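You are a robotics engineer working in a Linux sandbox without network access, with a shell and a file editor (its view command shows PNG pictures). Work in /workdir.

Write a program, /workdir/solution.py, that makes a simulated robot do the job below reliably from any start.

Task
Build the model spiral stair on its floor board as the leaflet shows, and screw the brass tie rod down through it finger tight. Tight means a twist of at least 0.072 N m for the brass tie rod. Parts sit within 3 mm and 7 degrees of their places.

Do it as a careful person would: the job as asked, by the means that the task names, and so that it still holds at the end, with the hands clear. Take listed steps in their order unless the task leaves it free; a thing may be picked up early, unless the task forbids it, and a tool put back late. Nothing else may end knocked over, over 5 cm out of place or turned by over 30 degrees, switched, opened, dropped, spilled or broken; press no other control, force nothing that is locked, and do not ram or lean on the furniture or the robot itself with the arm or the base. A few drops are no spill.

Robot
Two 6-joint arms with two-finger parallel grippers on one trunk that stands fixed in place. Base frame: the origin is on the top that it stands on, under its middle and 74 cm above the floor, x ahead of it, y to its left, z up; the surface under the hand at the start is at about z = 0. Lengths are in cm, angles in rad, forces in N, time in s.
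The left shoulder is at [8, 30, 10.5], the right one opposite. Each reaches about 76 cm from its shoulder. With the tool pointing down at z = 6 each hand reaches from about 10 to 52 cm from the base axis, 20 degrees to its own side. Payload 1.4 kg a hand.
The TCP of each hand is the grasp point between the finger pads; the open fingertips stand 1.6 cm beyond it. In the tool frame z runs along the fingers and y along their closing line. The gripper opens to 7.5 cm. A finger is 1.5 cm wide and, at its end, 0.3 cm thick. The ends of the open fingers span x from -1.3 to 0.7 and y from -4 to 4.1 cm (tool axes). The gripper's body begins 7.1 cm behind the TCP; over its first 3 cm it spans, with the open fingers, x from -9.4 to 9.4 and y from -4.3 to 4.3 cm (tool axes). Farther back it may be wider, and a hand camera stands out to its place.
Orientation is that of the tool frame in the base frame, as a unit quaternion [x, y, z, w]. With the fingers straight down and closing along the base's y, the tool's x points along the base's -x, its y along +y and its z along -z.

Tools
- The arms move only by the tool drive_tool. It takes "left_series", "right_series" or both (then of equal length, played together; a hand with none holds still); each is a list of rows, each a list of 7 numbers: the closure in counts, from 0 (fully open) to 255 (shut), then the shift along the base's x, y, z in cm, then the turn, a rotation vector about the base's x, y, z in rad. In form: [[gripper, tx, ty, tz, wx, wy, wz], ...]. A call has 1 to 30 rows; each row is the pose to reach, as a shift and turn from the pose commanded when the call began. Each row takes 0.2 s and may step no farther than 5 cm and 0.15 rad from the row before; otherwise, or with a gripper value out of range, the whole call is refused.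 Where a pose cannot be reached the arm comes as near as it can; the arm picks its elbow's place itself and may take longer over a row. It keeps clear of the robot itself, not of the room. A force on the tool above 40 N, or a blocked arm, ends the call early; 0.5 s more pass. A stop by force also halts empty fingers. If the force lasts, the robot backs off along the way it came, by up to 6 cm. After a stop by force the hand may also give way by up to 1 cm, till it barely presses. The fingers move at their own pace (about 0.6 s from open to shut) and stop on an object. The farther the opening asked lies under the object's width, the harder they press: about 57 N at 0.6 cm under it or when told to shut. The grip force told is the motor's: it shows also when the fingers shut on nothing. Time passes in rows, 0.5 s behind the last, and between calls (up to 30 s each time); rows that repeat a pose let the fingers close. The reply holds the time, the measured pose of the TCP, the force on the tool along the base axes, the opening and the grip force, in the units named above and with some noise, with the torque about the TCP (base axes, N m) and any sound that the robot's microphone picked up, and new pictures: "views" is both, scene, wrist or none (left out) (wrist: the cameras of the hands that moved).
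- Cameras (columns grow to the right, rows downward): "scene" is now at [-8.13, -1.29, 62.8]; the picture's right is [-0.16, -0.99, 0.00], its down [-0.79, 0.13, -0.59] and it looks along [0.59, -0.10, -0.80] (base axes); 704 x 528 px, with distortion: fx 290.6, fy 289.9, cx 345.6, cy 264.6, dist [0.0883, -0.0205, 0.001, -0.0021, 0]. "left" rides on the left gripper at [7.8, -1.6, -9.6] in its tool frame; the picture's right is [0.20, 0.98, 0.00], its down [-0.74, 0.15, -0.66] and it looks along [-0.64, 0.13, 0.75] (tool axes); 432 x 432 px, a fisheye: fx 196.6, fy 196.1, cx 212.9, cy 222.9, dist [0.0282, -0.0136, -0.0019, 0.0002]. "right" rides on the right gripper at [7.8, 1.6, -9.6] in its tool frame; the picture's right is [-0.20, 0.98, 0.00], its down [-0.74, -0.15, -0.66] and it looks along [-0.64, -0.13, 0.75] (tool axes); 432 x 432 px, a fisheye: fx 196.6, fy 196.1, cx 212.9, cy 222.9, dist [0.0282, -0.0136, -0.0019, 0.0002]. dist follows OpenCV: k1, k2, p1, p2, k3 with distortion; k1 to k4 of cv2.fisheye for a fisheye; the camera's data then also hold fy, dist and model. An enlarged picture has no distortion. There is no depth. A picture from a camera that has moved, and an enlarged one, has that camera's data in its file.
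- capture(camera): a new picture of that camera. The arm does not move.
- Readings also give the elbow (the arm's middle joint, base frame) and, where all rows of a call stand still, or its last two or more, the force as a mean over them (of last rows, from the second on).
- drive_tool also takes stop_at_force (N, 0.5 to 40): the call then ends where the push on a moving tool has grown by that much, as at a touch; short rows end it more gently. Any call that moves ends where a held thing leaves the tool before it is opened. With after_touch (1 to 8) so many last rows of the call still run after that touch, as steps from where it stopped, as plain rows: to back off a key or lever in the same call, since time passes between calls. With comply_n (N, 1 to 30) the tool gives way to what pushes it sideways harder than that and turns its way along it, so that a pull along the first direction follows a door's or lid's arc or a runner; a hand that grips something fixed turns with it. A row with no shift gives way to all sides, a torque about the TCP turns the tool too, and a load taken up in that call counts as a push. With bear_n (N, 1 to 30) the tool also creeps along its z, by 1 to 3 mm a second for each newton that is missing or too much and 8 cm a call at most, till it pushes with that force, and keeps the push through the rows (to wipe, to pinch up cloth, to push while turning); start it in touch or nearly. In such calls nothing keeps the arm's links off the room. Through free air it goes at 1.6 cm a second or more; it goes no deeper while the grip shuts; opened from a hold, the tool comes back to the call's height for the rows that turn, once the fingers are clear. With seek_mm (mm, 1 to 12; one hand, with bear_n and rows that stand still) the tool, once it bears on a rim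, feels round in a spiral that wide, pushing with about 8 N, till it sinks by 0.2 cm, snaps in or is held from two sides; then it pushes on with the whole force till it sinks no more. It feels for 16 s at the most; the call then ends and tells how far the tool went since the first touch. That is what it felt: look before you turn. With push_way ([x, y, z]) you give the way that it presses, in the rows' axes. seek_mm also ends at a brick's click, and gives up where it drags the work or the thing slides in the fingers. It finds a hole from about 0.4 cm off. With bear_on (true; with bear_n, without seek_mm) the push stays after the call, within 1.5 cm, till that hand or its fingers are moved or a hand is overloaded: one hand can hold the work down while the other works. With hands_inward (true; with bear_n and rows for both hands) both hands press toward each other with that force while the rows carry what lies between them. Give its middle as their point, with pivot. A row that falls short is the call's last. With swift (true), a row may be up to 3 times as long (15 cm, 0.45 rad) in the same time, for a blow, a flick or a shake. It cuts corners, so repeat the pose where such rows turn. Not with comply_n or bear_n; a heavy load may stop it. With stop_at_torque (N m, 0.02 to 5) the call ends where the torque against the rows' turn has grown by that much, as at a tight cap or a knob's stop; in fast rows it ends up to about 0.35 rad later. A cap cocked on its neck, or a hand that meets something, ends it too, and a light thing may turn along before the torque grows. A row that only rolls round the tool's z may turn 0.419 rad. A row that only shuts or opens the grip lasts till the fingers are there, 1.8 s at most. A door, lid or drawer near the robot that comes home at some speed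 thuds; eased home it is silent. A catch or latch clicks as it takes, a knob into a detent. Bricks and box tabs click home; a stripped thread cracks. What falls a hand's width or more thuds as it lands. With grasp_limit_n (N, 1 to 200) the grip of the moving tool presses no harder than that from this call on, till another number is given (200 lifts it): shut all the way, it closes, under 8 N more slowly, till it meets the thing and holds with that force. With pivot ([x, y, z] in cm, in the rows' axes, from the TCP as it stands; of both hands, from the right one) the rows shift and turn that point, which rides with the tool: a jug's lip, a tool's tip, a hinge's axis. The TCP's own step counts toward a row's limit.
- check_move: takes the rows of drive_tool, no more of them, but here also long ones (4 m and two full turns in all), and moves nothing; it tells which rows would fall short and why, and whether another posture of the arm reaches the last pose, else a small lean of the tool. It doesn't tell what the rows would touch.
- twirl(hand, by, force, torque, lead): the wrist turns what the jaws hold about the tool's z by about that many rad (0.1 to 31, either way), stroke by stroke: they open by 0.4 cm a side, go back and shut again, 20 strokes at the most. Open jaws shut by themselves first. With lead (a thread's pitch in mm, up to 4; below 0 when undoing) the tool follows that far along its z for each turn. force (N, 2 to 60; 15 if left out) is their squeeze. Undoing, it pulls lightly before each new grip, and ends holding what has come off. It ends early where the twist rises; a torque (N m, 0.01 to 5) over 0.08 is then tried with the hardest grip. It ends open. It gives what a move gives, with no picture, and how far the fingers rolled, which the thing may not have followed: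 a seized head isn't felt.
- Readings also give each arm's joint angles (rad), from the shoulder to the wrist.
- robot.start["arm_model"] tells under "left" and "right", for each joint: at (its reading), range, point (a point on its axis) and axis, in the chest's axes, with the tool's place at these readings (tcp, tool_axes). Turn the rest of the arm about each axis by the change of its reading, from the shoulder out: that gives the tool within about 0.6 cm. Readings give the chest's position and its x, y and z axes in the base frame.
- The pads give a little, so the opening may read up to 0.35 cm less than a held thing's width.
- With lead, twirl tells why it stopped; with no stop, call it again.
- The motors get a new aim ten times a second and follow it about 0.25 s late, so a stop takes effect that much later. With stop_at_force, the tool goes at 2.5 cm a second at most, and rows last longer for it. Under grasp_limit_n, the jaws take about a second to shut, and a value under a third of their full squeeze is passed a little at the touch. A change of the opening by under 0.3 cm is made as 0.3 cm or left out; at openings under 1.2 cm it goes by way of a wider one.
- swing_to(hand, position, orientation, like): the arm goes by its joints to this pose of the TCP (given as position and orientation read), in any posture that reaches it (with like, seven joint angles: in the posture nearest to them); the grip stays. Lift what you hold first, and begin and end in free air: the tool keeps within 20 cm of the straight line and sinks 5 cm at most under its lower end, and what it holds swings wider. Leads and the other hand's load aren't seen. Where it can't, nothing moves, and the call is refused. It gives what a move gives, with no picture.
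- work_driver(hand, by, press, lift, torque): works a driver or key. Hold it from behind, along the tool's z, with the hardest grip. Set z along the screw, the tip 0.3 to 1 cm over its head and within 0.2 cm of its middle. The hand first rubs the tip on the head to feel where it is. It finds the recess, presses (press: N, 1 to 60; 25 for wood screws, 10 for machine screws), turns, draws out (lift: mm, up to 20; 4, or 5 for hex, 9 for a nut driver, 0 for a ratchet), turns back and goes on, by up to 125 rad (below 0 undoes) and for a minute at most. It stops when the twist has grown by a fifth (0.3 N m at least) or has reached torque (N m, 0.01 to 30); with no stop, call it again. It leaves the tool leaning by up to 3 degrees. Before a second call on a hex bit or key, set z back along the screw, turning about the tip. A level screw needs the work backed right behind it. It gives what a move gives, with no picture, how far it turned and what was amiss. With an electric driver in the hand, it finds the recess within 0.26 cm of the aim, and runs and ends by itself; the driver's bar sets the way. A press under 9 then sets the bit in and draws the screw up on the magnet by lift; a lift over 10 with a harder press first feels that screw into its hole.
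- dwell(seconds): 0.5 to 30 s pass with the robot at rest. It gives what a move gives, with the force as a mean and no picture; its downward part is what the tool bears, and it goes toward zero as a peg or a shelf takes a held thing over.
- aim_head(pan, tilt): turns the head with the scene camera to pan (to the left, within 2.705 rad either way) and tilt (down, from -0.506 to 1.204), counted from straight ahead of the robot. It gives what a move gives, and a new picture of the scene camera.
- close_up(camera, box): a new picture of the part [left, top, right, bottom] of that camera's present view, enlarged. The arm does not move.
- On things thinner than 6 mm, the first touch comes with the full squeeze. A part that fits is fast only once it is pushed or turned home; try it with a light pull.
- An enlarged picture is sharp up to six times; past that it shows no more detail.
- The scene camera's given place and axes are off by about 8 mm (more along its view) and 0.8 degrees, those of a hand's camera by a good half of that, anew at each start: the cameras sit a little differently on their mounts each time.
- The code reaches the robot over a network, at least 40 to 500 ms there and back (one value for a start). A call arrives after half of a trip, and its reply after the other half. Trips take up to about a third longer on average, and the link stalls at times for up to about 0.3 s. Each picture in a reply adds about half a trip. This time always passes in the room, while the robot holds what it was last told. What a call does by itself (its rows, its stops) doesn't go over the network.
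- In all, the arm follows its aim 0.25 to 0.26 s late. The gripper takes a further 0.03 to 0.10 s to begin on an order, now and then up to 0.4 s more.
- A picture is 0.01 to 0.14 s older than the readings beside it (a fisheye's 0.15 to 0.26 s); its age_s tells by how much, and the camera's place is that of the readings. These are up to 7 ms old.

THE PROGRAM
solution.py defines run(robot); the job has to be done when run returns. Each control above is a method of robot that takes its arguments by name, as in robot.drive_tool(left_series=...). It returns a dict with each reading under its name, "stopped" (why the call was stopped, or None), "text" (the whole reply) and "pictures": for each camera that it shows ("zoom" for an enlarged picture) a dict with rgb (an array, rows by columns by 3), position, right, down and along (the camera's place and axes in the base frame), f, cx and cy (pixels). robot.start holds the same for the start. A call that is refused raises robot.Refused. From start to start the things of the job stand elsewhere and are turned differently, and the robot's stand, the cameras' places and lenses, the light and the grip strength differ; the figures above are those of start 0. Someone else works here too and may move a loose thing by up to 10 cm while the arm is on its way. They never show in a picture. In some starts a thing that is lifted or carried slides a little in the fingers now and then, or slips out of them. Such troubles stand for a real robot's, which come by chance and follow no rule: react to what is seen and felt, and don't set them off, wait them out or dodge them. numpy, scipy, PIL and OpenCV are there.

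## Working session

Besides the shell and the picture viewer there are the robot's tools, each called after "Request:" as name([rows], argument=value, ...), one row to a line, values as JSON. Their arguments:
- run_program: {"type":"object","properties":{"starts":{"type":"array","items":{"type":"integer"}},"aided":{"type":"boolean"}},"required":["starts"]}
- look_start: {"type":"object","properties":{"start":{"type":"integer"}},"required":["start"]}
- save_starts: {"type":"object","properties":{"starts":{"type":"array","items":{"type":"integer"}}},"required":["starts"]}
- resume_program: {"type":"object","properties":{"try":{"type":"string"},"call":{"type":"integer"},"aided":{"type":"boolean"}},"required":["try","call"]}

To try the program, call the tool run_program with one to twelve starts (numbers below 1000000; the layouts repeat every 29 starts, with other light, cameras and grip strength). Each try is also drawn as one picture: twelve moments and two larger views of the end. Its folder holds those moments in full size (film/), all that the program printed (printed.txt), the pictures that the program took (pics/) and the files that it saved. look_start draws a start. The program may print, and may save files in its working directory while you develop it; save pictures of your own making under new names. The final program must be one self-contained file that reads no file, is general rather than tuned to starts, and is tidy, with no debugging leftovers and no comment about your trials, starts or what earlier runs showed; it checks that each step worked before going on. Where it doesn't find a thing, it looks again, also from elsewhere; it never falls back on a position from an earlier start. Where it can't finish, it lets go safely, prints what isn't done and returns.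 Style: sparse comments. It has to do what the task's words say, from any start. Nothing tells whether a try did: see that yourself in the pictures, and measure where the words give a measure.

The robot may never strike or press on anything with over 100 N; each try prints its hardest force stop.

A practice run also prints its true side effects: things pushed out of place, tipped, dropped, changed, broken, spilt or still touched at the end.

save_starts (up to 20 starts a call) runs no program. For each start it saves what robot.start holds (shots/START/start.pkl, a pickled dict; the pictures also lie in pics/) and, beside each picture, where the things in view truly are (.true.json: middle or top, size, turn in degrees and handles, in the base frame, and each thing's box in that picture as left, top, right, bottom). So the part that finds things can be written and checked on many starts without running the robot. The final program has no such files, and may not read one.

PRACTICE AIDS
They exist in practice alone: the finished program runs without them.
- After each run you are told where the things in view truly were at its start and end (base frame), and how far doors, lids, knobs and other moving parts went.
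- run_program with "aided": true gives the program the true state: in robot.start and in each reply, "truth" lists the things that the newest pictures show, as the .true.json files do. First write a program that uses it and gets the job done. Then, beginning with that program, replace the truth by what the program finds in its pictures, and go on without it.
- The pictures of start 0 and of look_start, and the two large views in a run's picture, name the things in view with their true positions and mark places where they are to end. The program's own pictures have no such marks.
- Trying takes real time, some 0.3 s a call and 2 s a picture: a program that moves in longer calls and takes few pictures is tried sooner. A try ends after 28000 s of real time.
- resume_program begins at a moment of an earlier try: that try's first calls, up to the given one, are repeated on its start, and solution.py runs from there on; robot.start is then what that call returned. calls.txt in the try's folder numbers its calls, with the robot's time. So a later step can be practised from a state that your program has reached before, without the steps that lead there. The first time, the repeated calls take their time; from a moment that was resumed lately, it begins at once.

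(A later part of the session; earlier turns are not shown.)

```bash
cd /workdir; cat src/a_geom.py src/b_vis.py src/c_models.py
```

```text
"""Builds the model spiral stair on its floor board and screws the tie rod down finger tight."""
import contextlib
import copy
import functools
import itertools
import math

import cv2
import numpy as np
from scipy.optimize import linear_sum_assignment
from scipy.sparse.csgraph import dijkstra
from scipy.spatial import ConvexHull
from scipy.spatial.distance import cdist
from scipy.spatial.transform import Rotation

UP = np.array([0, 0, 1.0])


class Halted(Exception):
    """A step did not go as planned."""


# ---------------------------------------------------------------- poses

def unit(v):
    return v / np.linalg.norm(v, axis=-1, keepdims=True)


def wrap(a):
    return (a + np.pi) % (2 * np.pi) - np.pi


def rot(v):
    return cv2.Rodrigues(np.array(v, float))[0]


def rotvec(R):
    return Rotation.from_matrix(R).as_rotvec()


def about(axis, angle):
    """Turns about a coordinate axis, for one angle or an array of them."""
    c, s = np.cos(angle), np.sin(angle)
    i, j = (axis + 1) % 3, (axis + 2) % 3
    R = np.zeros(np.shape(angle) + (3, 3))
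    R[..., axis, axis], R[..., i, i], R[..., j, j], R[..., i, j], R[..., j, i] = 1, c, c, -s, s
    return R


def rz(angle):
    return about(2, angle)


def onto(a, b):
    """The least turn that takes direction a to direction b."""
    axis = np.cross(unit(a), unit(b))
    size = np.linalg.norm(axis)
    return rot(axis / max(size, 1e-12) * math.atan2(size, unit(a) @ unit(b)))


def ortho(R):
    u, _, vt = np.linalg.svd(R)
    return u @ vt


def pose(R=None, p=None):
    T = np.eye(4)
    if R is not None:
        T[:3, :3] = R
    if p is not None:
        T[:3, 3] = p
    return T


def inv(T):
    return pose(T[:3, :3].T, -T[:3, :3].T @ T[:3, 3])


def apply(T, points):
    return np.asarray(points, float) @ T[:3, :3].T + T[:3, 3]


def nudge(T, d):
    return pose(rot(d[3:]) @ T[:3, :3], T[:3, 3] + d[:3])


def raised(T, height):
    return pose(T[:3, :3], T[:3, 3] + height * UP)


def between(A, B):
    """Shift and turn that take pose A to pose B."""
    return np.r_[B[:3, 3] - A[:3, 3], rotvec(B[:3, :3] @ A[:3, :3].T)]


def heading(T):
    return math.atan2(T[1, 0] - T[0, 1], T[0, 0] + T[1, 1])


def slant(T):
    return math.acos(min(1.0, T[2, 2]))


def tool_axes(yaw, tilt):
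    """Fingers down and closing level, their tips swung out by tilt towards yaw."""
    return rz(yaw) @ about(1, -np.asarray(tilt)) @ np.diag([-1, 1, -1.0])
# ---------------------------------------------------------------- solids

TABLE, BLACK, WOOD, EDGE, STEEL, SHINY, FLOOR, PLINTH, WALL, RED, BRASS, HAND, BLOCK, BORE, SLATE = range(15)
COLOURS = np.array([[170, 170, 170], [38, 36, 36], [160, 105, 45], [130, 78, 28], [135, 135, 138], [0, 0, 0],
                    [170, 105, 42], [70, 38, 15], [110, 105, 105], [135, 45, 50], [135, 100, 25], [42, 42, 42],
                    [165, 135, 85], [15, 15, 15], [60, 60, 64]], float)


class Solid:
    """A convex solid; paint gives a face's material from its normal."""

    def __init__(self, points, paint, outline=True):
        self.points = np.array(points, float)
        self.outline = outline
        hull = ConvexHull(self.points)
        planes, face = [], []
        for e in hull.equations:
            same = [i for i, p in enumerate(planes) if np.abs(p - e).max() < 1e-6]
            if not same:
                planes.append(e)
            face.append(same[0] if same else len(planes) - 1)
        planes = np.array(planes)
        self.normals, self.offsets = planes[:, :3], -planes[:, 3]
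        self.material = np.array([paint(n) if callable(paint) else paint for n in self.normals])
        edges = []
        for s, (tri, near) in enumerate(zip(hull.simplices, hull.neighbors)):
            for k in range(3):
                if face[s] < face[near[k]]:
                    edges.append([tri[k - 1], tri[k - 2], face[s], face[near[k]]])
        self.edges = np.array(edges)
        self.sharp = (self.normals[self.edges[:, 2]] * self.normals[self.edges[:, 3]]).sum(1) < 0.82
        self.centre = (self.points.min(0) + self.points.max(0)) / 2
        self.radius = np.linalg.norm(self.points - self.centre, axis=1).max()


def ring(r, z, n=40, turn=0.0):
    a = turn + np.arange(n) * 2 * np.pi / n
    r = r / math.sqrt(math.cos(np.pi / n)) if n > 4 else r * math.sqrt(2)
    return np.c_[r * np.cos(a), r * np.sin(a), np.full(n, z)]


def turned(profile, n=40, turn=0.0):
    return np.vstack([ring(r, z, n, turn) for r, z in profile])


def block(x, y, z):
    return np.array([[a, b, c] for a in x for b in y for c in z], float)


def tube(a, b, r, n=12):
    d = np.array(b, float) - a
    w = d / np.linalg.norm(d)
    u = np.cross(w, [0.31, 0.95, 0.02] if abs(w[2]) > 0.8 else [0, 0, 1.0])
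    u /= np.linalg.norm(u)
    return turned([(r, 0), (r, np.linalg.norm(d))], n) @ np.array([u, np.cross(w, u), w]) + a


def polar(r, angle, z):
    return np.array([r * math.cos(angle), r * math.sin(angle), z])


def cast(bodies, eye, rays):
    """First hit of unit rays: distance, material, and an id of the face."""
    n = len(rays)
    depth, material, ident = np.full(n, np.inf), np.zeros(n, int), np.full(n, -1)
    for b, (solids, T) in enumerate(bodies):
        o, v = T[:3, :3].T @ (eye - T[:3, 3]), rays @ T[:3, :3]
        c = np.array([s.centre for s in solids]) - o
        near = (c * c).sum(1) - (v @ c.T) ** 2 < np.array([s.radius for s in solids]) ** 2
        for k in np.flatnonzero(near.any(0)):
            s, i = solids[k], np.flatnonzero(near[:, k])
            slope = v[i] @ s.normals.T
            slope[np.abs(slope) < 1e-12] = 1e-12
            t = (s.offsets - s.normals @ o) / slope
            enter = np.where(slope < 0, t, -np.inf)
            face, first = enter.argmax(1), enter.max(1)
            hit = (first < np.where(slope > 0, t, np.inf).min(1)) & (first > 0) & (first < depth[i])
            i, face = i[hit], face[hit]
            depth[i], material[i], ident[i] = first[hit], s.material[face], (b * 1000 + k) * 1000 + face
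    return depth, material, ident


# ---------------------------------------------------------------- pictures

def table_colour(rgb):
    """The commonest bright and greyish colour of a picture."""
    c = np.asarray(rgb, float)[::3, ::3, :3].reshape(-1, 3)
    c = c[(np.ptp(c, axis=1) < 0.25 * c.max(1)) & (c.max(1) > 70)]
    return np.median(c[c.sum(1) >= np.percentile(c.sum(1), 40)], axis=0)


class View:
    """A picture, balanced to the table's colour, with its camera."""

    def __init__(self, picture, white):
        p = picture
        self.rgb = (np.asarray(p['rgb'])[:, :, :3] * (COLOURS[TABLE] / white)).astype(np.float32)
        self.h, self.w = self.rgb.shape[:2]
        self.T = pose(ortho(np.array([p['right'], p['down'], p['along']], float).T), p['position'])
        self.f, self.c = np.array([p['f'], p.get('fy') or p['f']]), np.array([p['cx'], p['cy']])
        self.fisheye = p.get('model') == 'fisheye'
        self.k = np.array(p['dist'], float) if p.get('dist') is not None else np.zeros(5)

    @property
    def eye(self):
        return self.T[:3, 3]

    def moved(self, T):
        view = copy.copy(self)
        view.T = T @ self.T
        return view

    def project(self, X):
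        c = (np.asarray(X, float) - self.eye) @ self.T[:3, :3]
        k = self.k
        if self.fisheye:
            r = np.hypot(c[..., 0], c[..., 1]) + 1e-9
            a = np.arctan2(r, c[..., 2])
            s = np.minimum(a * a, 2.5)
            m = c[..., :2] * (a * (1 + s * (k[0] + s * (k[1] + s * (k[2] + s * k[3])))) / r)[..., None]
        else:
            m = c[..., :2] / np.maximum(c[..., 2:], 1e-3)
            x, y = m[..., 0], m[..., 1]
            s = np.minimum(x * x + y * y, 3.0)
            m = m * (1 + s * (k[0] + s * (k[1] + s * k[4])))[..., None] + np.stack(
                [2 * k[2] * x * y + k[3] * (s + 2 * x * x), k[2] * (s + 2 * y * y) + 2 * k[3] * x * y], -1)
        return m * self.f + self.c

    def rays(self, uv):
        m = ((np.asarray(uv, float) - self.c) / self.f).reshape(-1, 1, 2)
        if self.fisheye:
            m = cv2.fisheye.undistortPoints(m, np.eye(3), self.k)
        elif self.k.any():
            m = cv2.undistortPoints(m, np.eye(3), self.k)
        return unit(np.c_[m.reshape(-1, 2), np.ones(len(m))]) @ self.T[:3, :3].T

    def inside(self, uv, margin=2.0):
        ok = (uv >= margin).all(-1) & (uv[..., 0] < self.w - 1 - margin) & (uv[..., 1] < self.h - 1 - margin)
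        if self.fisheye:
            ok &= np.linalg.norm(uv - self.c, axis=-1) < 0.505 * self.w - margin
        return ok

    def sample(self, uv, image=None):
        uv = np.asarray(uv, np.float32)
        flat = uv.reshape(-1, 2)
        pad = np.zeros((-len(flat) % 512, 2), np.float32)
        image = self.rgb if image is None else image
        out = cv2.remap(image, np.vstack([flat, pad]).reshape(-1, 512, 2), None, cv2.INTER_LINEAR,
                        borderMode=cv2.BORDER_REPLICATE)
        return out.reshape(-1, *image.shape[2:])[:len(flat)].reshape(*uv.shape[:-1], *image.shape[2:])


# ---------------------------------------------------------------- fitting a model's edges to pictures

def contour(solids, T, view, others, spacing):
    """Points on the model's edges that should show, with the colour step expected across each."""
    eye = T[:3, :3].T @ (view.eye - T[:3, 3])
    ends, info = [], []
    for k, s in enumerate(solids):
        if s.outline:
            front = s.normals @ eye > s.offsets
            a, b = front[s.edges[:, 2]], front[s.edges[:, 3]]
            e = np.flatnonzero((a != b) | (a & b & s.sharp))
            ends.append(s.points[s.edges[e, :2]])
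            info.append(np.c_[np.full(len(e), k), s.edges[e], (a & b)[e]])
    ends, info = np.vstack(ends), np.vstack(info)
    world = ends @ T[:3, :3].T + T[:3, 3]
    span = np.linalg.norm(unit(world[:, 0] - view.eye) - unit(world[:, 1] - view.eye), axis=1) * view.f[0]
    count = np.diff(np.floor(np.r_[0, np.cumsum(span)] / spacing)).astype(int)
    e = np.repeat(np.arange(len(ends)), count)
    share = ((np.arange(len(e)) - np.repeat(np.cumsum(count) - count, count) + 0.5) / count[e])[:, None]
    X = world[e, 0] * (1 - share) + world[e, 1] * share
    keep = view.inside(view.project(X))
    e, share, X = e[keep], share[keep], X[keep]
    if len(e) == 0:
        return None
    along = unit(world[e, 1] - world[e, 0])
    ray, far = unit(X - view.eye), np.linalg.norm(X - view.eye, axis=1)
    side = unit(np.cross(along, ray) + 1e-12)
    uv = view.project(X)
    tangent = unit(view.project(X + 0.01 * along) - uv + 1e-12)
    normal = np.c_[-tangent[:, 1], tangent[:, 0]]
    gain = ((view.project(X + 0.01 * side) - uv) * normal).sum(1) * 100
    normal *= np.where(gain < 0, -1, 1)[:, None]
    crease = info[e, 5] == 1
    off = side * np.where(crease, 2.5 / (np.abs(gain) + 1e-6), np.minimum(1.5 / (np.abs(gain) + 1e-6), 0.12))[:, None]
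    depth, material, ident = (a.reshape(3, -1) for a in cast(
        [(solids, T)] + list(others), view.eye, np.vstack([ray, unit(X - off - view.eye), unit(X + off - view.eye)])))
    faces = np.sort(info[e, :1] * 1000 + info[e, 3:5], axis=1)
    step = COLOURS[material[2]] - COLOURS[material[1]]
    step[(material[1:] == SHINY).any(0)] = np.nan
    own = (ident[1:] >= 0) & (ident[1:] < 1000000)
    keep = (depth[0] > far - 0.04) & ~(np.linalg.norm(step, axis=1) < 48) & own.any(0)
    keep &= (own | (depth[1:] > far - 0.15)).all(0)
    keep &= ~crease | (np.sort(ident[1:].T, axis=1) == faces).all(1)
    if not keep.any():
        return None
    return dict(local=((X - T[:3, 3]) @ T[:3, :3])[keep], normal=normal[keep], step=step[keep],
                solid=info[e, 0][keep], ends=info[e, 1:3][keep], share=share[keep], material=material[1:, keep].T)


def find_edges(view, uv, normal, step, reach):
    """Offsets along the normals to the best matching colour steps, and their strengths."""
    stride = max(1.0, reach / 14)
    n = int(np.ceil(reach / stride)) + 2
    s = np.arange(-n, n + 1) * stride
    tangent = np.c_[normal[:, 1], -normal[:, 0]]
    line = uv[:, None] + s[:, None] * normal[:, None]
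    image = view.rgb if stride < 1.5 else cv2.GaussianBlur(view.rgb, (0, 0), 0.45 * stride)
    profile = sum(view.sample(line + t * stride * tangent[:, None], image) for t in (-1.2, 0, 1.2)) / 3
    grad = profile[:, 2:] - profile[:, :-2]
    size = np.linalg.norm(grad, axis=2) + 1e-6
    score = np.where(np.isnan(step[:, :1]), 0.6 * size, (grad * unit(step)[:, None]).sum(2))
    score = np.where(view.inside(line[:, 1:-1], 1), np.maximum(score, 0) ** 2 / size, 0)
    mid = score[:, 1:-1]
    peak = (mid >= score[:, :-2]) & (mid > score[:, 2:])
    i = (np.minimum(mid, 60) ** 0.7 * mid ** 0.3 * peak * np.exp(-0.7 * (s[2:-2] / reach) ** 2)).argmax(1) + 1
    rows = np.arange(len(uv))
    a, b, c = score[rows, i - 1], score[rows, i], score[rows, i + 1]
    offset = s[i + 1] + stride * np.clip(0.5 * (a - c) / np.minimum(a - 2 * b + c, -1e-6), -0.5, 0.5)
    return offset, np.where(peak[rows, i - 1], b, 0)


def fit(solids, T, views, others=(), reach=0.4, prior=None, sigma=(1, 1, 1, 0.15, 0.15, 0.15)):
    """Pose of a model in the views, searched from reach cm down; also the share and number of agreeing edge points."""
    prior = T if prior is None else prior
    stiff = np.diag(1 / np.square(sigma))
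    middle = apply(T, np.mean([s.centre for s in solids], axis=0))
    density = [view.f[0] / max(np.linalg.norm(middle - view.eye), 8.0) for view in views]
    finest = 2.2 / max(density)
    share, agree = 0.0, 0
    for span in np.geomspace(max(reach, finest), finest, 2 + max(0, int(math.log(reach / finest) / 0.6))):
        found, total = [], 0
        for view, per_cm in zip(views, density):
            c = contour(solids, T, view, others, np.clip(per_cm / 10, 2, 5))
            if c:
                pixels = np.clip(span * per_cm, 2.2, 36)
                uv = view.project(apply(T, c['local']))
                offset, strength = find_edges(view, uv, c['normal'], c['step'], pixels)
                sure = ~np.isnan(c['step'][:, 0])
                weight = np.clip((strength - 5) / 20, 0, 1) * np.where(sure, 1, 0.5 * (span < 0.1))
                found.append((view, c['local'], c['normal'], uv + offset[:, None] * c['normal'], weight, sure,
                              np.geomspace(pixels * 0.7, max(0.6, pixels * 0.15), 5), max(1.2, 0.025 * per_cm)))
                total += sure.sum()
        if total < 8:
            return T, 0.0, 0
        for k in range(5):
            H, g = stiff.copy(), stiff @ between(T, prior)
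            agree = 0
            for view, local, normal, target, weight, sure, scales, close in found:
                lever = local @ T[:3, :3].T
                uv = view.project(lever + T[:3, 3] + np.vstack([np.zeros(3), np.eye(3) * 1e-3])[:, None])
                G = ((uv[1:] - uv[0]) * normal).sum(2).T * 1e3
                J = np.c_[G, np.cross(lever, G)]
                r = ((target - uv[0]) * normal).sum(1)
                w = weight / (1 + (r / scales[k]) ** 2) ** 2 / (4 * scales[k] ** 2)
                H += (J.T * w) @ J
                g += J.T @ (w * r)
                agree += int(((np.abs(r) < close) & (weight > 0.1) & sure).sum())
            T = nudge(T, np.linalg.solve(H, g))
        share = agree / total
    return T, share, agree
# ---------------------------------------------------------------- the parts and the gripper

STEP_TURN, RISE, SPIGOT = math.radians(30), 1.49, 0.6
FIRST_TURN, FLOOR_Z, PEDESTAL_Z = math.radians(150), 2.0, 3.19
TREADS, HUB = 9, 1.507
TOP = PEDESTAL_Z + (TREADS + 1) * RISE
ROD_SHAFT, ROD_FOOT, ROD_REST, STAND_Z = 15.8, 0.6, 2.75, 5.4


def capped(top, side):
    return lambda n: top if n[2] > 0.3 else side


def bore(z):
    return Solid(turned([(0.222, z - 0.01), (0.222, z + 0.003)], 20), BORE)


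def spigot(z, turn):
    profile = [(0.503, z), (0.503, z + SPIGOT - 0.125), (0.396, z + SPIGOT)]
    return [Solid(turned(profile, 4, turn + np.pi / 4), capped(STEEL, SHINY)), bore(z + SPIGOT)]


def hub(z0, z1, paint=BLACK):
    return Solid(turned([(0.993, z0), (0.993, z1 - 0.055), (0.946, z1)]), paint)


def plate(a0, a1):
    arc = np.linspace(a0, a1, 2 + int((a1 - a0) / 0.1))
    return [Solid([polar(r, a, z) for z in heights for r, angles in ((5.61, arc), (0.62, (a0, a1))) for a in angles], paint)
            for heights, paint in (((0.12, 0.34), capped(WOOD, EDGE)), ((0, 0.12), BLACK))]


def railing(posts, angles, heights):
    line = [polar(6.0, a, z) for a, z in zip(angles, heights)]
    solids = [Solid(tube(a, b, 0.139, 20), WOOD) for a, b in zip(line, line[1:])]
    for a in posts:
        solids.append(Solid(tube(polar(6.0, a, 0.3), polar(6.0, a, np.interp(a, angles, heights)), 0.094, 20), BLACK))
        solids.append(Solid(block([5.5, 6.12], [-0.13, 0.13], [0, 0.3]) @ rz(a).T, BLACK, outline=False))
    return solids


def tread_model():
    angles = np.linspace(-0.236, 0.236, 5)
    return ([hub(0, HUB)] + spigot(HUB, STEP_TURN) + plate(-STEP_TURN / 2, STEP_TURN / 2)
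            + railing([0], angles, 5.785 + RISE * angles / STEP_TURN))


def landing_model():
    angles = np.r_[np.linspace(-0.236, 0.264, 5), np.linspace(0.39, 1.01, 6)]
    return ([hub(0, HUB, capped(SLATE, BLACK)), bore(HUB)] + plate(-STEP_TURN / 2, 2 * STEP_TURN)
            + railing([0, 0.436, 0.873], angles, np.minimum(5.785 + RISE * angles / STEP_TURN, 6.55)))


def board_model():
    mat = block([3.4, 6.77], [-1.08, 1.08], [FLOOR_Z, FLOOR_Z + 0.05]) @ rz(math.radians(115.4)).T
    return [Solid(block([-9, 9], [-8.98, 8.93], [0, FLOOR_Z]), capped(FLOOR, PLINTH)),
            Solid(block([7.97, 9], [-9, 8.97], [FLOOR_Z, 6.27]), WALL),
            Solid(block([-2.03, 7.97], [-9, -7.95], [FLOOR_Z, 6.27]), WALL),
            Solid(mat, RED),
            Solid(turned([(1.285, FLOOR_Z), (1.285, FLOOR_Z + 0.22), (0.95, FLOOR_Z + 0.25)]), BLACK),
            hub(FLOOR_Z, PEDESTAL_Z + 0.015)] + spigot(PEDESTAL_Z + 0.015, FIRST_TURN)


@functools.lru_cache(None)
def gripper_model(gap):
    tip = [[0.4, -0.038, 1.6], [0.4, 0.259, 1.6], [-0.894, -0.072, 1.312], [-0.894, 0.078, 1.312]]
    middle = [[0.409, 0.093, -0.951], [0.409, 0.746, -0.951], [-2.955, 0.075, -0.951], [-2.955, 0.375, -0.951]]
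    root = [[0.45, 0.29, -4.8], [0.444, 2.405, -4.8], [-6.46, 0.326, -4.8], [-6.46, 2.2, -4.8]]
    carrier = block([-8.5, 0.7], [0.1, 2.5], [-7, -4.6])
    solids = [Solid((np.array(points) + [0, gap / 2, 0]) * [1, side, 1], HAND, outline)
              for side in (-1, 1) for points, outline in ((tip + middle, True), (middle + root, True), (carrier, False))]
    return solids + [Solid(block([-9.4, 0.9], [-4.5, 4.5], [-10, -6.3]), HAND, outline=False)]


def rod_model():
    shaft = [(0.19, 0.25 - ROD_SHAFT), (0.19, 0)]
    knob = [(0.74, 0), (0.8, 0.07), (0.8, 1.12), (0.28, 1.29)]
    finial = [(0.28, 1.29), (0.44, 1.58), (0.44, 1.86), (0.07, 2.2)]
    point = Solid(turned([(0.07, 0), (0.18, 0.25)], 24), BLACK, outline=False)
    return [Solid(turned(profile, 24) + ROD_SHAFT * UP, BRASS) for profile in (shaft, knob, finial)] + [point]


def stand_model():
    return [Solid(block([-2, 2], [-2, 2], [0.5, STAND_Z]), BLOCK), Solid(block([-2.9, 2.9], [-2.9, 2.9], [0, 0.5]), BLOCK)]


def seat(level):
    """Where the part of this level belongs, in the board's frame."""
    return pose(rz(FIRST_TURN + level * STEP_TURN), [0, 0, PEDESTAL_Z + level * RISE])


def dots(solids, cell):
    """Balls, as rows of place and radius, that cover the solids' surfaces."""
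    points = []
    for s in solids:
        corners = s.points[ConvexHull(s.points).simplices]
        n = int(2 * s.radius / cell * 2) + 2
        mix = np.array([[i, j, n - i - j] for i in range(n + 1) for j in range(n + 1 - i)]) / n
        points.append((mix @ corners).reshape(-1, 3))
    points = np.vstack(points)
    points = points[points[:, 2] > 0.01]
    _, group = np.unique(np.floor(points / cell + 0.5), axis=0, return_inverse=True)
    count = np.bincount(group.ravel())
    return np.c_[np.stack([np.bincount(group.ravel(), c) / count for c in points.T], 1), np.full(len(count), 0.35 * cell)]


def carried(T, balls):
    return np.c_[apply(T, balls[:, :3]), balls[:, 3]]


def placed(solids, T):
    """The solids moved by T, to be joined to others as one model."""
    copies = [copy.copy(s) for s in solids]
    for s in copies:
        s.points, s.centre, s.normals = apply(T, s.points), apply(T, s.centre), s.normals @ T[:3, :3].T
        s.offsets = s.offsets + s.normals @ T[:3, 3]
    return copies
```

```bash
cd /workdir; cat src/c_search.py src/d_arm.py
```

```text
# ---------------------------------------------------------------- finding things on the table

def evidence(view, hiding=()):
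    """Maps from -1 to 1 of what each pixel looks like; 0 where something known is in the way."""
    r, g, b = np.moveaxis(cv2.GaussianBlur(view.rgb, (0, 0), 0.6), 2, 0)
    total = r + g + b
    orange = 2 * np.minimum(1.3 * (r - g), g - b) / (total + 40)
    wood = np.clip((orange - 0.13) / 0.08, -1, 1)
    dark = np.minimum(np.clip((250 - total) / 70, -1, 1), -wood)
    red = np.clip(((r - g - 2 * np.abs(g - b)) / (total + 40) - 0.08) / 0.06, -1, 1)
    yellow = np.minimum(np.clip(((g - b - 1.25 * (r - g)) / (total + 40) - 0.005) / 0.02, -1, 1),
                        np.clip(((r - b) / (total + 40) - 0.09) / 0.04, -1, 1))
    uv = np.stack(np.meshgrid(np.arange(view.w), np.arange(view.h)), -1)
    shown = view.inside(uv, 1).astype(np.float32)
    if hiding:
        coarse = uv[1::3, 1::3]
        free = np.isinf(cast(hiding, view.eye, view.rays(coarse.reshape(-1, 2)))[0]).reshape(coarse.shape[:2])
        shown *= cv2.resize(free.astype(np.float32), (view.w, view.h)) > 0.9
    maps = {'wood': wood, 'dark': dark, 'red': red, 'yellow': yellow, 'rail': cv2.dilate(wood, np.ones((5, 5)))}
    return {name: values * shown for name, values in maps.items()}


def part_pattern(a0, a1, rail):
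    """Groups of a part's points, each with its map and weight."""
    fan = np.linspace(a0 + 0.13, a1 - 0.13, 2 if a1 < 0.5 else 5)
    beside = [polar(r, a + side * 0.6 / r, 0.2) for r in (2.5, 3.7, 5) for a, side in ((a0, -1), (a1, 1))]
    return [('wood', 0.3, [polar(r, a, 0.3) for r in (2.6, 3.8, 5.0) for a in fan]),
            ('dark', 0.3, list(ring(0.7, 0.9, 6))),
            ('wood', -0.2, beside + [polar(6.4, a, 0.2) for a in fan]),
            ('dark', -0.15, list(ring(1.9, 0.6, 8))),
            ('rail', 0.05, [polar(6, a, z) for a, z in rail])]


def board_pattern():
    across = np.linspace(-8, 8, 6)
    return [('wood', 0.3, [[x, y, FLOOR_Z] for x in (-8.2, -4, 4, 7) for y in (-7, -3.5, 0, 8.2)]),
            ('dark', 0.15, list(ring(0.6, 2.7, 6))),
            ('red', 0.15, [polar(r, math.radians(115), FLOOR_Z) for r in (4.2, 5.1, 6)]),
            ('wood', -0.2, [[-10.2, t, 0.5] for t in across] + [[t, 10.2, 0.5] for t in across]),
            ('wood', -0.2, [[8.5, t, 5] for t in across] + [[t, -8.5, 5] for t in np.linspace(-1, 7, 6)])]


def rack_pattern():
    return [('yellow', 0.2, list(ring(0.3, 16.3, 5))),
            ('rail', 0.15, [[0, 0, z] for z in np.arange(7, 15.5, 1.2)]),
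            ('yellow', 0.3, list(ring(1.4, STAND_Z - 0.3, 4, np.pi / 4)) + list(ring(2.3, 0.5, 4, np.pi / 4))),
            ('yellow', -0.35, list(ring(1.7, 16.3, 8)) + list(ring(1.3, 12, 6)) + list(ring(4.2, 0, 8)))]


def on_leaflet(spots):
    return [[0.447 * up, left, 0.894 * up] for left, up in spots]


def leaflet_pattern():
    """The three strongly coloured drawings on the stair's leaflet, and the paper round them."""
    return [('wood', 0.35, on_leaflet([(-14.3 + u, 4.6 + v) for u in (-2.6, 0, 2.6) for v in (-2.6, 2.6)])),
            ('wood', 0.2, on_leaflet([(16.3 + u, 20.7 + v) for u, v in ((-1.5, -0.5), (0, -0.7), (2, 0), (1, 2))])),
            ('wood', 0.1, on_leaflet([(-2.5, 2.3), (-0.5, 2.4), (-3.5, 3.5)])),
            ('wood', -0.35, on_leaflet([(-19, 4.6), (-9.6, 4.6), (-14.3, 0), (-14.3, 9.2), (16.3, 25.5), (16.3, 17.8),
                                        (20.7, 21), (3, 3), (-6.5, 3)]))]


class Kind:
    def __init__(self, name, solids, pattern, cell=0.9, fan=(0, 0)):
        self.name, self.solids, self.pattern, self.fan = name, solids, pattern, fan
        self.balls = dots(solids, cell)


TREAD = Kind('tread', tread_model(), part_pattern(-STEP_TURN / 2, STEP_TURN / 2, [(-0.15, 5.36), (0, 5.79), (0.15, 6.21)]),
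             fan=(-STEP_TURN / 2, STEP_TURN / 2))
LANDING = Kind('landing', landing_model(), part_pattern(-STEP_TURN / 2, 2 * STEP_TURN, [(0, 5.79), (0.45, 6.55), (0.9, 6.55)]),
               fan=(-STEP_TURN / 2, 2 * STEP_TURN))
BOARD = Kind('floor board', board_model(), board_pattern(), 1.0)
ROD = Kind('tie rod', rod_model(), None)
STAND = Kind('rod stand', stand_model(), None)
RACK = Kind('rod in its stand', STAND.solids + placed(ROD.solids, pose(None, ROD_FOOT * UP)), rack_pattern(), 1.6)
LEAFLET = Kind('leaflet', [Solid(np.add(block([0, 0.3], [-21, 21], [0])[:, None], on_leaflet([(0, 0), (0, 29.7)])).reshape(-1, 3), TABLE)],
               leaflet_pattern(), 2.0)


def search(pattern, view, maps, low, high, rest=np.eye(4), cell=0.3, turns=60, most=12):
    """Best poses, with their scores, of a thing that rests on the table between two corners."""
    groups = [(name, weight / len(points), apply(rest, points)) for name, weight, points in pattern]
    pad = int(max(np.linalg.norm(points[:, :2], axis=1).max() for _, _, points in groups) / cell) + 2
    nx, ny = (np.subtract(high, low) / cell).astype(int) + 1
    x, y = np.meshgrid(low[0] + np.arange(-pad, nx + pad) * cell, low[1] + np.arange(-pad, ny + pad) * cell, indexing='ij')
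    layers = {}
    best, best_turn = np.full((nx, ny), -9, np.float32), np.zeros((nx, ny))
    for turn in np.arange(turns) * 2 * np.pi / turns:
        score = np.zeros((nx, ny), np.float32)
        for name, weight, points in groups:
            for i, j, k in np.round(points @ rz(turn).T / cell).astype(int):
                if (name, weight, k) not in layers:
                    uv = view.project(np.stack([x, y, np.full(x.shape, k * cell)], -1))
                    layers[name, weight, k] = np.float32(weight) * view.sample(uv, maps[name])
                score += layers[name, weight, k][pad + i:pad + i + nx, pad + j:pad + j + ny]
        best_turn[score > best] = turn
        best = np.maximum(best, score)
    found = []
    for _ in range(most):
        i, j = np.unravel_index(best.argmax(), best.shape)
        top = np.where(np.hypot(x - x[pad + i, 0], y - y[0, pad + j])[pad:-pad, pad:-pad] < 2, best, -9)
        ii, jj = np.nonzero((top > best[i, j] - 0.02) & (np.abs(wrap(best_turn - best_turn[i, j])) < 0.3))
        turn = np.angle(np.exp(1j * best_turn[ii, jj]).sum())
        found.append((float(best[i, j]), pose(rz(turn), [low[0] + ii.mean() * cell, low[1] + jj.mean() * cell, 0]) @ rest))
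        best[top > -9] = -9
    return found
# ---------------------------------------------------------------- the arms

OPEN = 3.3


class Chain:
    """Closed-form kinematics of one arm, for single poses or arrays of them."""
    USED = [0, 1, 3, 4, 5, 6]

    def __init__(self, model, chest):
        self.start = np.array(model['at'])[self.USED]
        self.lo, self.hi = np.array(model['range'])[self.USED].T
        points = np.array(model['point'])[self.USED] + chest
        axes = unit(np.array(model['axis'])[self.USED])
        tool = pose(ortho(np.array(model['tool_axes']).T), np.array(model['tcp']) + chest)
        for j in range(6):
            R = rot(-axes[j] * self.start[j])
            back = pose(R, points[j] - R @ points[j])
            points[j:], axes[j:], tool = apply(back, points[j:]), axes[j:] @ R.T, back @ tool
        self.sign = round(axes[0, 2])
        self.base = points[0] * [1, 1, 0]
        self.shoulder = (points[1] - self.base) * [1, 0, 1]
        self.upper, self.fore = np.diff(points[1:4], axis=0) * [1, 0, 1]
        self.neck = (points[4] - points[3]) * UP
        self.zero = np.round(tool[:3, :3])
        self.offset = self.zero.T @ (tool[:3, 3] - points[3] - self.neck) * [1, 0, 1]

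    def links(self, q):
        """Tool poses, and the places of shoulder, elbow, wrist pitch joint and wrist centre."""
        q = np.asarray(q, float)
        R = rz(self.sign * q[..., 0])
        joints = [self.base + R @ self.shoulder]
        for j, link in enumerate((self.upper, self.fore, self.neck)):
            R = R @ about(1, q[..., j + 1])
            joints.append(joints[-1] + R @ link)
        R = R @ about(0, self.sign * q[..., 4]) @ about(1, q[..., 5]) @ self.zero
        T = np.zeros(q.shape[:-1] + (4, 4))
        T[..., :3, :3], T[..., :3, 3], T[..., 3, 3] = R, joints[-1] + R @ self.offset, 1
        return T, np.stack(joints, -2)

    def fk(self, q):
        return self.links(q)[0]

    def jacobian(self, q, held=np.eye(4)):
        T = self.fk(q + np.vstack([np.zeros(6), np.eye(6) * 1e-5])) @ held
        spin = T[1:, :3, :3] @ T[0, :3, :3].T
        return np.c_[T[1:, :3, 3] - T[0, :3, 3], spin[:, 2, 1], spin[:, 0, 2], spin[:, 1, 0]].T * 1e5

    def ik(self, T):
        """Elbow-up joint angles; NaN beyond the arm's length."""
        wrist = T[..., :3, 3] - T[..., :3, :3] @ self.offset - self.base
        swing = np.arctan2(wrist[..., 1], wrist[..., 0])
        M = rz(-swing) @ T[..., :3, :3] @ self.zero.T * self.sign
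        pitch = np.arctan2(M[..., 0, 1], M[..., 2, 1]) % (2 * np.pi)
        x = np.hypot(wrist[..., 0], wrist[..., 1]) - self.shoulder[0] - self.neck[2] * np.sin(pitch)
        z = wrist[..., 2] - self.shoulder[2] - self.neck[2] * np.cos(pitch)
        a, b = np.linalg.norm(self.upper), np.linalg.norm(self.fore)
        with np.errstate(invalid='ignore'):
            bend = np.arccos((x * x + z * z - a * a - b * b) / (2 * a * b))
        lift = np.arctan2(x, z) - np.arctan2(b * np.sin(bend), a + b * np.cos(bend))
        elbow = bend - math.atan2(self.fore[0], self.fore[2])
        return np.stack([self.sign * swing, lift, elbow, pitch - lift - elbow,
                         np.arccos(np.clip(M[..., 1, 1] * self.sign, -1, 1)),
                         np.arctan2(M[..., 1, 0], -M[..., 1, 2])], -1)

    def spare(self, q):
        """How far the joints are from their limits and from a stretched elbow."""
        room = np.minimum(q - self.lo, self.hi - q).min(-1)
        return np.nan_to_num(np.minimum(room, q[..., 2] - 0.45), nan=-1.0)


class Link:
    """The robot, with its latest readings."""

    def __init__(self, robot):
        self.robot, self.now = robot, robot.start
        self.white = {camera: table_colour(picture['rgb']) for camera, picture in robot.start['pictures'].items()}

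    def call(self, name, **arguments):
        reply = getattr(self.robot, name)(**arguments)
        self.now = {**self.now, **reply}
        DBG.call(name, arguments, reply)  #D
        return reply

    def picture(self, camera, box=None):
        if box is None:
            picture = self.call('capture', camera=camera)['pictures'][camera]
        else:
            picture = self.call('close_up', camera=camera, box=[int(round(b)) for b in box])['pictures']['zoom']
        return View(picture, self.white[camera])


class Arm:
    FRICTION = np.array([11, 17, 17, 14, 11, 11]) / 1000
    SCATTER = np.array([1.5, 2.5, 2.5, 1.7, 1.2, 1.2]) / 1000
    SUBSETS = np.array(list(itertools.product([0, 1], repeat=6)), float)

    def __init__(self, link, side):
        self.link, self.side = link, side
        self.chain = Chain(link.now['arm_model'][side], np.array(link.now['chest position']))
        self.aim, self.astray = self.chain.start.copy(), True
        self.closure = 0
        self.slack = np.array([self.FRICTION, self.FRICTION])
        self.mount = np.eye(4)
        self.lean, self.offset = np.eye(3), np.zeros(3)
        self.camera = self.at_stair = None
        self.barred = []

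    def read(self, name):
        return np.array(self.link.now[f'{self.side}_{name}'], float)

    @property
    def gap(self):
        return float(self.read('finger_gap'))

    @property
    def joints(self):
        """The coarse joint readings, sharpened by the finer reading of the tool's pose."""
        q = self.read('joint angles')[Chain.USED]
        told = pose(Rotation.from_quat(self.read('orientation')).as_matrix(), self.read('position'))
        weight = np.array([100, 100, 100, 1200, 1200, 1200.0])
        J = self.chain.jacobian(q) * weight[:, None]
        return q + np.linalg.solve(J.T @ J + 1500 ** 2 * np.eye(6), J.T @ (between(self.chain.fk(q), told) * weight))

    def links(self, q):
        """As the chain gives them, but with the lean and offset that the camera has shown."""
        T, joints = self.chain.links(q)
        T = T @ pose(self.lean)
        T[..., :3, 3] += self.offset
        return T, joints + self.offset

    @property
    def tool(self):
        return self.links(self.joints)[0]

    def solve(self, T):
        T = T @ pose(self.lean.T)
        T[..., :3, 3] -= self.offset
        return self.chain.ik(T)

    def anchor(self, seen, known):
        """Corrects lean and offset so that a pose seen in the tool's frame falls on its known pose."""
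        true, told = known @ inv(seen), self.chain.fk(self.joints)
        self.lean, self.offset = told[:3, :3].T @ true[:3, :3], true[:3, 3] - told[:3, 3]

    def body(self):
        return gripper_model(round(self.gap, 1)), np.eye(4)

    def rows(self, qs):
        origin = self.chain.fk(self.aim)
        return {self.side + '_series': [[int(self.closure)] + between(origin, T).tolist() for T in self.chain.fk(qs)]}

    def send(self, qs, **options):
        for i in range(0, len(qs), 30):
            part = np.clip(qs[i:i + 30], self.chain.lo + 0.004, self.chain.hi - 0.004)
            reply = self.link.call('drive_tool', **self.rows(part), **options)
            self.aim = part[-1]
            if reply.get('stopped') or 'out of reach' in reply['text']:
                self.aim, self.astray = self.joints, True
            if self.astray:
                self.reset_aim()
            if reply.get('stopped'):
                raise Halted(reply['stopped'])

    def reset_aim(self):
        """Rows count from the commanded pose, which a stop or a shortfall leaves unknown: commands it outright."""
        q = np.clip(self.aim, self.chain.lo + 0.01, self.chain.hi - 0.01)
        T = self.chain.fk(q)
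        with contextlib.suppress(self.link.robot.Refused):
            self.link.call('swing_to', hand=self.side, position=T[:3, 3].tolist(), like=np.insert(q, 2, 0).tolist(),
                           orientation=Rotation.from_matrix(T[:3, :3]).as_quat().tolist())
            self.aim, self.astray = q, False

    def allowed(self, goal):
        """Whether the robot would let the hand go straight there."""
        text = self.link.call('check_move', **self.rows(self.solve(goal[None])))['text']
        DBG.say('check', text[:160].replace('\n', ' | '), level=2)  #D
        return 'short by' not in text

    def follow(self, qs, rest=True, **options):
        """Leads each joint along the path by its friction; with rest, the command then goes back to the path's end."""
        qs = np.array(qs)
        before = self.joints
        way, lead = np.zeros(6), []
        for step, whole in zip(np.diff(np.vstack([before, qs]), axis=0), qs - before):
            way = np.where(np.abs(step) > 1e-3 / len(qs), np.sign(step), way)
            lead.append(way * np.where(way > 0, self.slack[0], self.slack[1]))
        rows = qs + lead
        self.send(np.vstack([rows, rows[-1], rows[-1]] + [qs[-1]] * rest), **options)
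        return way

    def path(self, corners, speed):
        """Rows through these joint angles, eased in and out."""
        corners = np.array(corners)
        dense = np.vstack([np.linspace(a, b, 12)[:-1] for a, b in zip(corners, corners[1:])] + [corners[-1]])
        T = self.chain.fk(dense)
        turn = np.linalg.norm(np.diff(T[:, :3, :3], axis=0), axis=(1, 2)) / math.sqrt(2)
        shift = np.linalg.norm(np.diff(T[:, :3, 3], axis=0), axis=1)
        length = np.r_[0, np.cumsum(np.maximum(shift / speed, turn / min(0.1, 0.04 * speed)) + 1e-9)]
        count = int(math.ceil(length[-1] + min(2.0, length[-1])))
        pace = np.minimum(np.minimum(np.arange(1, count + 1), np.arange(count, 0, -1)), 3.0)
        at = np.cumsum(pace) / pace.sum() * length[-1]
        return np.stack([np.interp(at, length, column) for column in dense.T], 1)

    def line(self, goal, speed=2.0):
        start = self.tool
        d = between(start, goal)
        qs = self.solve(np.array([nudge(start, d * s) for s in np.linspace(0, 1, 7)[1:]]))
        if self.chain.spare(qs).min() < -0.005:
            raise Halted('out of reach')
        self.follow(self.path(np.vstack([self.joints, qs]), speed))

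    def travel(self, corners, speed=3.5):
        corners = [self.joints] + list(corners)
        self.follow(np.vstack([self.path(leg, speed) for leg in zip(corners, corners[1:])]))

    def settle(self, goal, held=np.eye(4), near=(0.05, 0.05, 0.08), angle=0.014, rounds=5):
        """Creeps up on a pose of the tool, or of what it holds, with short pulses of as few joints as will do."""
        weight = 1 / np.r_[near, np.broadcast_to(angle, 3)]
        for _ in range(rounds):
            q = self.joints
            miss = between(self.tool @ held, goal) * weight
            DBG.say('    settle', miss / weight * [10, 10, 10, 57, 57, 57], level=2)  #D
            if np.abs(miss).max() < 1:
                return
            J = self.chain.jacobian(q, pose(self.lean) @ held) * weight[:, None]
            Js = J * self.SUBSETS[:, None]
            steps = np.linalg.solve(Js.transpose(0, 2, 1) @ Js + 400 * np.eye(6), (miss @ Js)[..., None])[..., 0]
            cost = np.square(miss - steps @ J.T).sum(1) + self.SUBSETS @ np.square(J * self.SCATTER).sum(0)
            step = steps[1 + cost[1:].argmin()]
            step[np.abs(step) < 1e-3] = 0
            self.pulse(q, step)

    def dip(self, held):
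        """The joint step that lowers what is held by 1 cm with the shoulder alone, and the shift and turn it gives."""
        column = self.chain.jacobian(self.joints, pose(self.lean) @ held)[:, 1]
        return np.eye(6)[1] / -column[2], column / -column[2]

    def lower(self, held, depth):
        """Lowers (or raises) by the shoulder alone: friction keeps the other joints, and so the line, steady."""
        q, step = self.joints, self.dip(held)[0] * depth
        self.follow([q + step * share for share in (0.5, 1)])
        DBG.say('      lower', depth, step * 1000, 'got', (self.joints - q) * 1000, level=2)  #D

    def pulse(self, q, step):
        way = self.follow([q + step])
        moved = (self.joints - q) * way
        DBG.say('      pulse', step * 1000, 'got', (self.joints - q) * 1000, 'slack', np.where(way > 0, self.slack[0], self.slack[1]) * np.abs(way) * 1000, level=2)  #D
        short = np.abs(step) - moved
        short = np.where(moved < 7e-4, np.maximum(short, 0.003), 0.6 * short)
        self.slack += np.array([way > 0, way < 0]) * np.clip(short, -0.006, 0.006)
        self.slack = np.clip(self.slack, 0.4 * self.FRICTION, 2 * self.FRICTION)

    def grip(self, gap, force=30):
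        """Moves the fingers and waits till they are there, or hold something."""
        self.closure = int(np.clip(round(255 * (1 - gap / 7.5)), 0, 255))
        q = self.joints
        for _ in range(4):
            self.send([q] * 2, grasp_limit_n=force)
            if abs(self.gap - gap) < 0.25 or gap < self.gap and self.read('gripper_force') > 0.6 * force:
                break

    def look(self, points=None, margin=1.15):
        """A picture of the hand camera in the tool's frame, enlarged to take in these points of that frame."""
        box = None
        if points is not None:
            uv = self.camera.project(points)
            middle = (uv.min(0) + uv.max(0)) / 2 - self.camera.c
            least = 36 * math.cos(min(np.linalg.norm(middle / self.camera.f), 0.95)) ** 2
            half = np.clip(np.ptp(uv, axis=0).max() * margin / 2, least, 130)
            while np.linalg.norm(np.abs(middle) + half) > 1.07 * self.camera.f[0]:
                middle *= 0.99
            middle = np.clip(middle + self.camera.c, half, self.camera.w - half)
            box = np.r_[middle - half, middle + half]
        view = self.link.picture(self.side, box)
        return view.moved(self.mount @ inv(self.chain.fk(self.joints)))

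    def calibrate(self):
        """Finds where the camera really sits, from the fingers in its pictures."""
        self.camera = self.look()
        for gap, reach in ((None, 1.0), (OPEN, 0.2)):
            if gap is None:
                views = [self.camera]
            else:
                self.grip(gap)
                views = [self.look(), self.look(block([-3, 0.4], [-gap / 2 - 0.5, gap / 2 + 0.5], [-2, 1.6]))]
            F, share, _ = fit(*self.body(), views, (), reach, None, (1, 1, 1, 0.004, 0.004, 0.004))
            DBG.say('mount', self.side, between(np.eye(4), F) * [1, 1, 1, 57, 57, 57], share)  #D
            if share > 0.5:
                self.mount, self.camera = inv(F) @ self.mount, self.camera.moved(inv(F))
```

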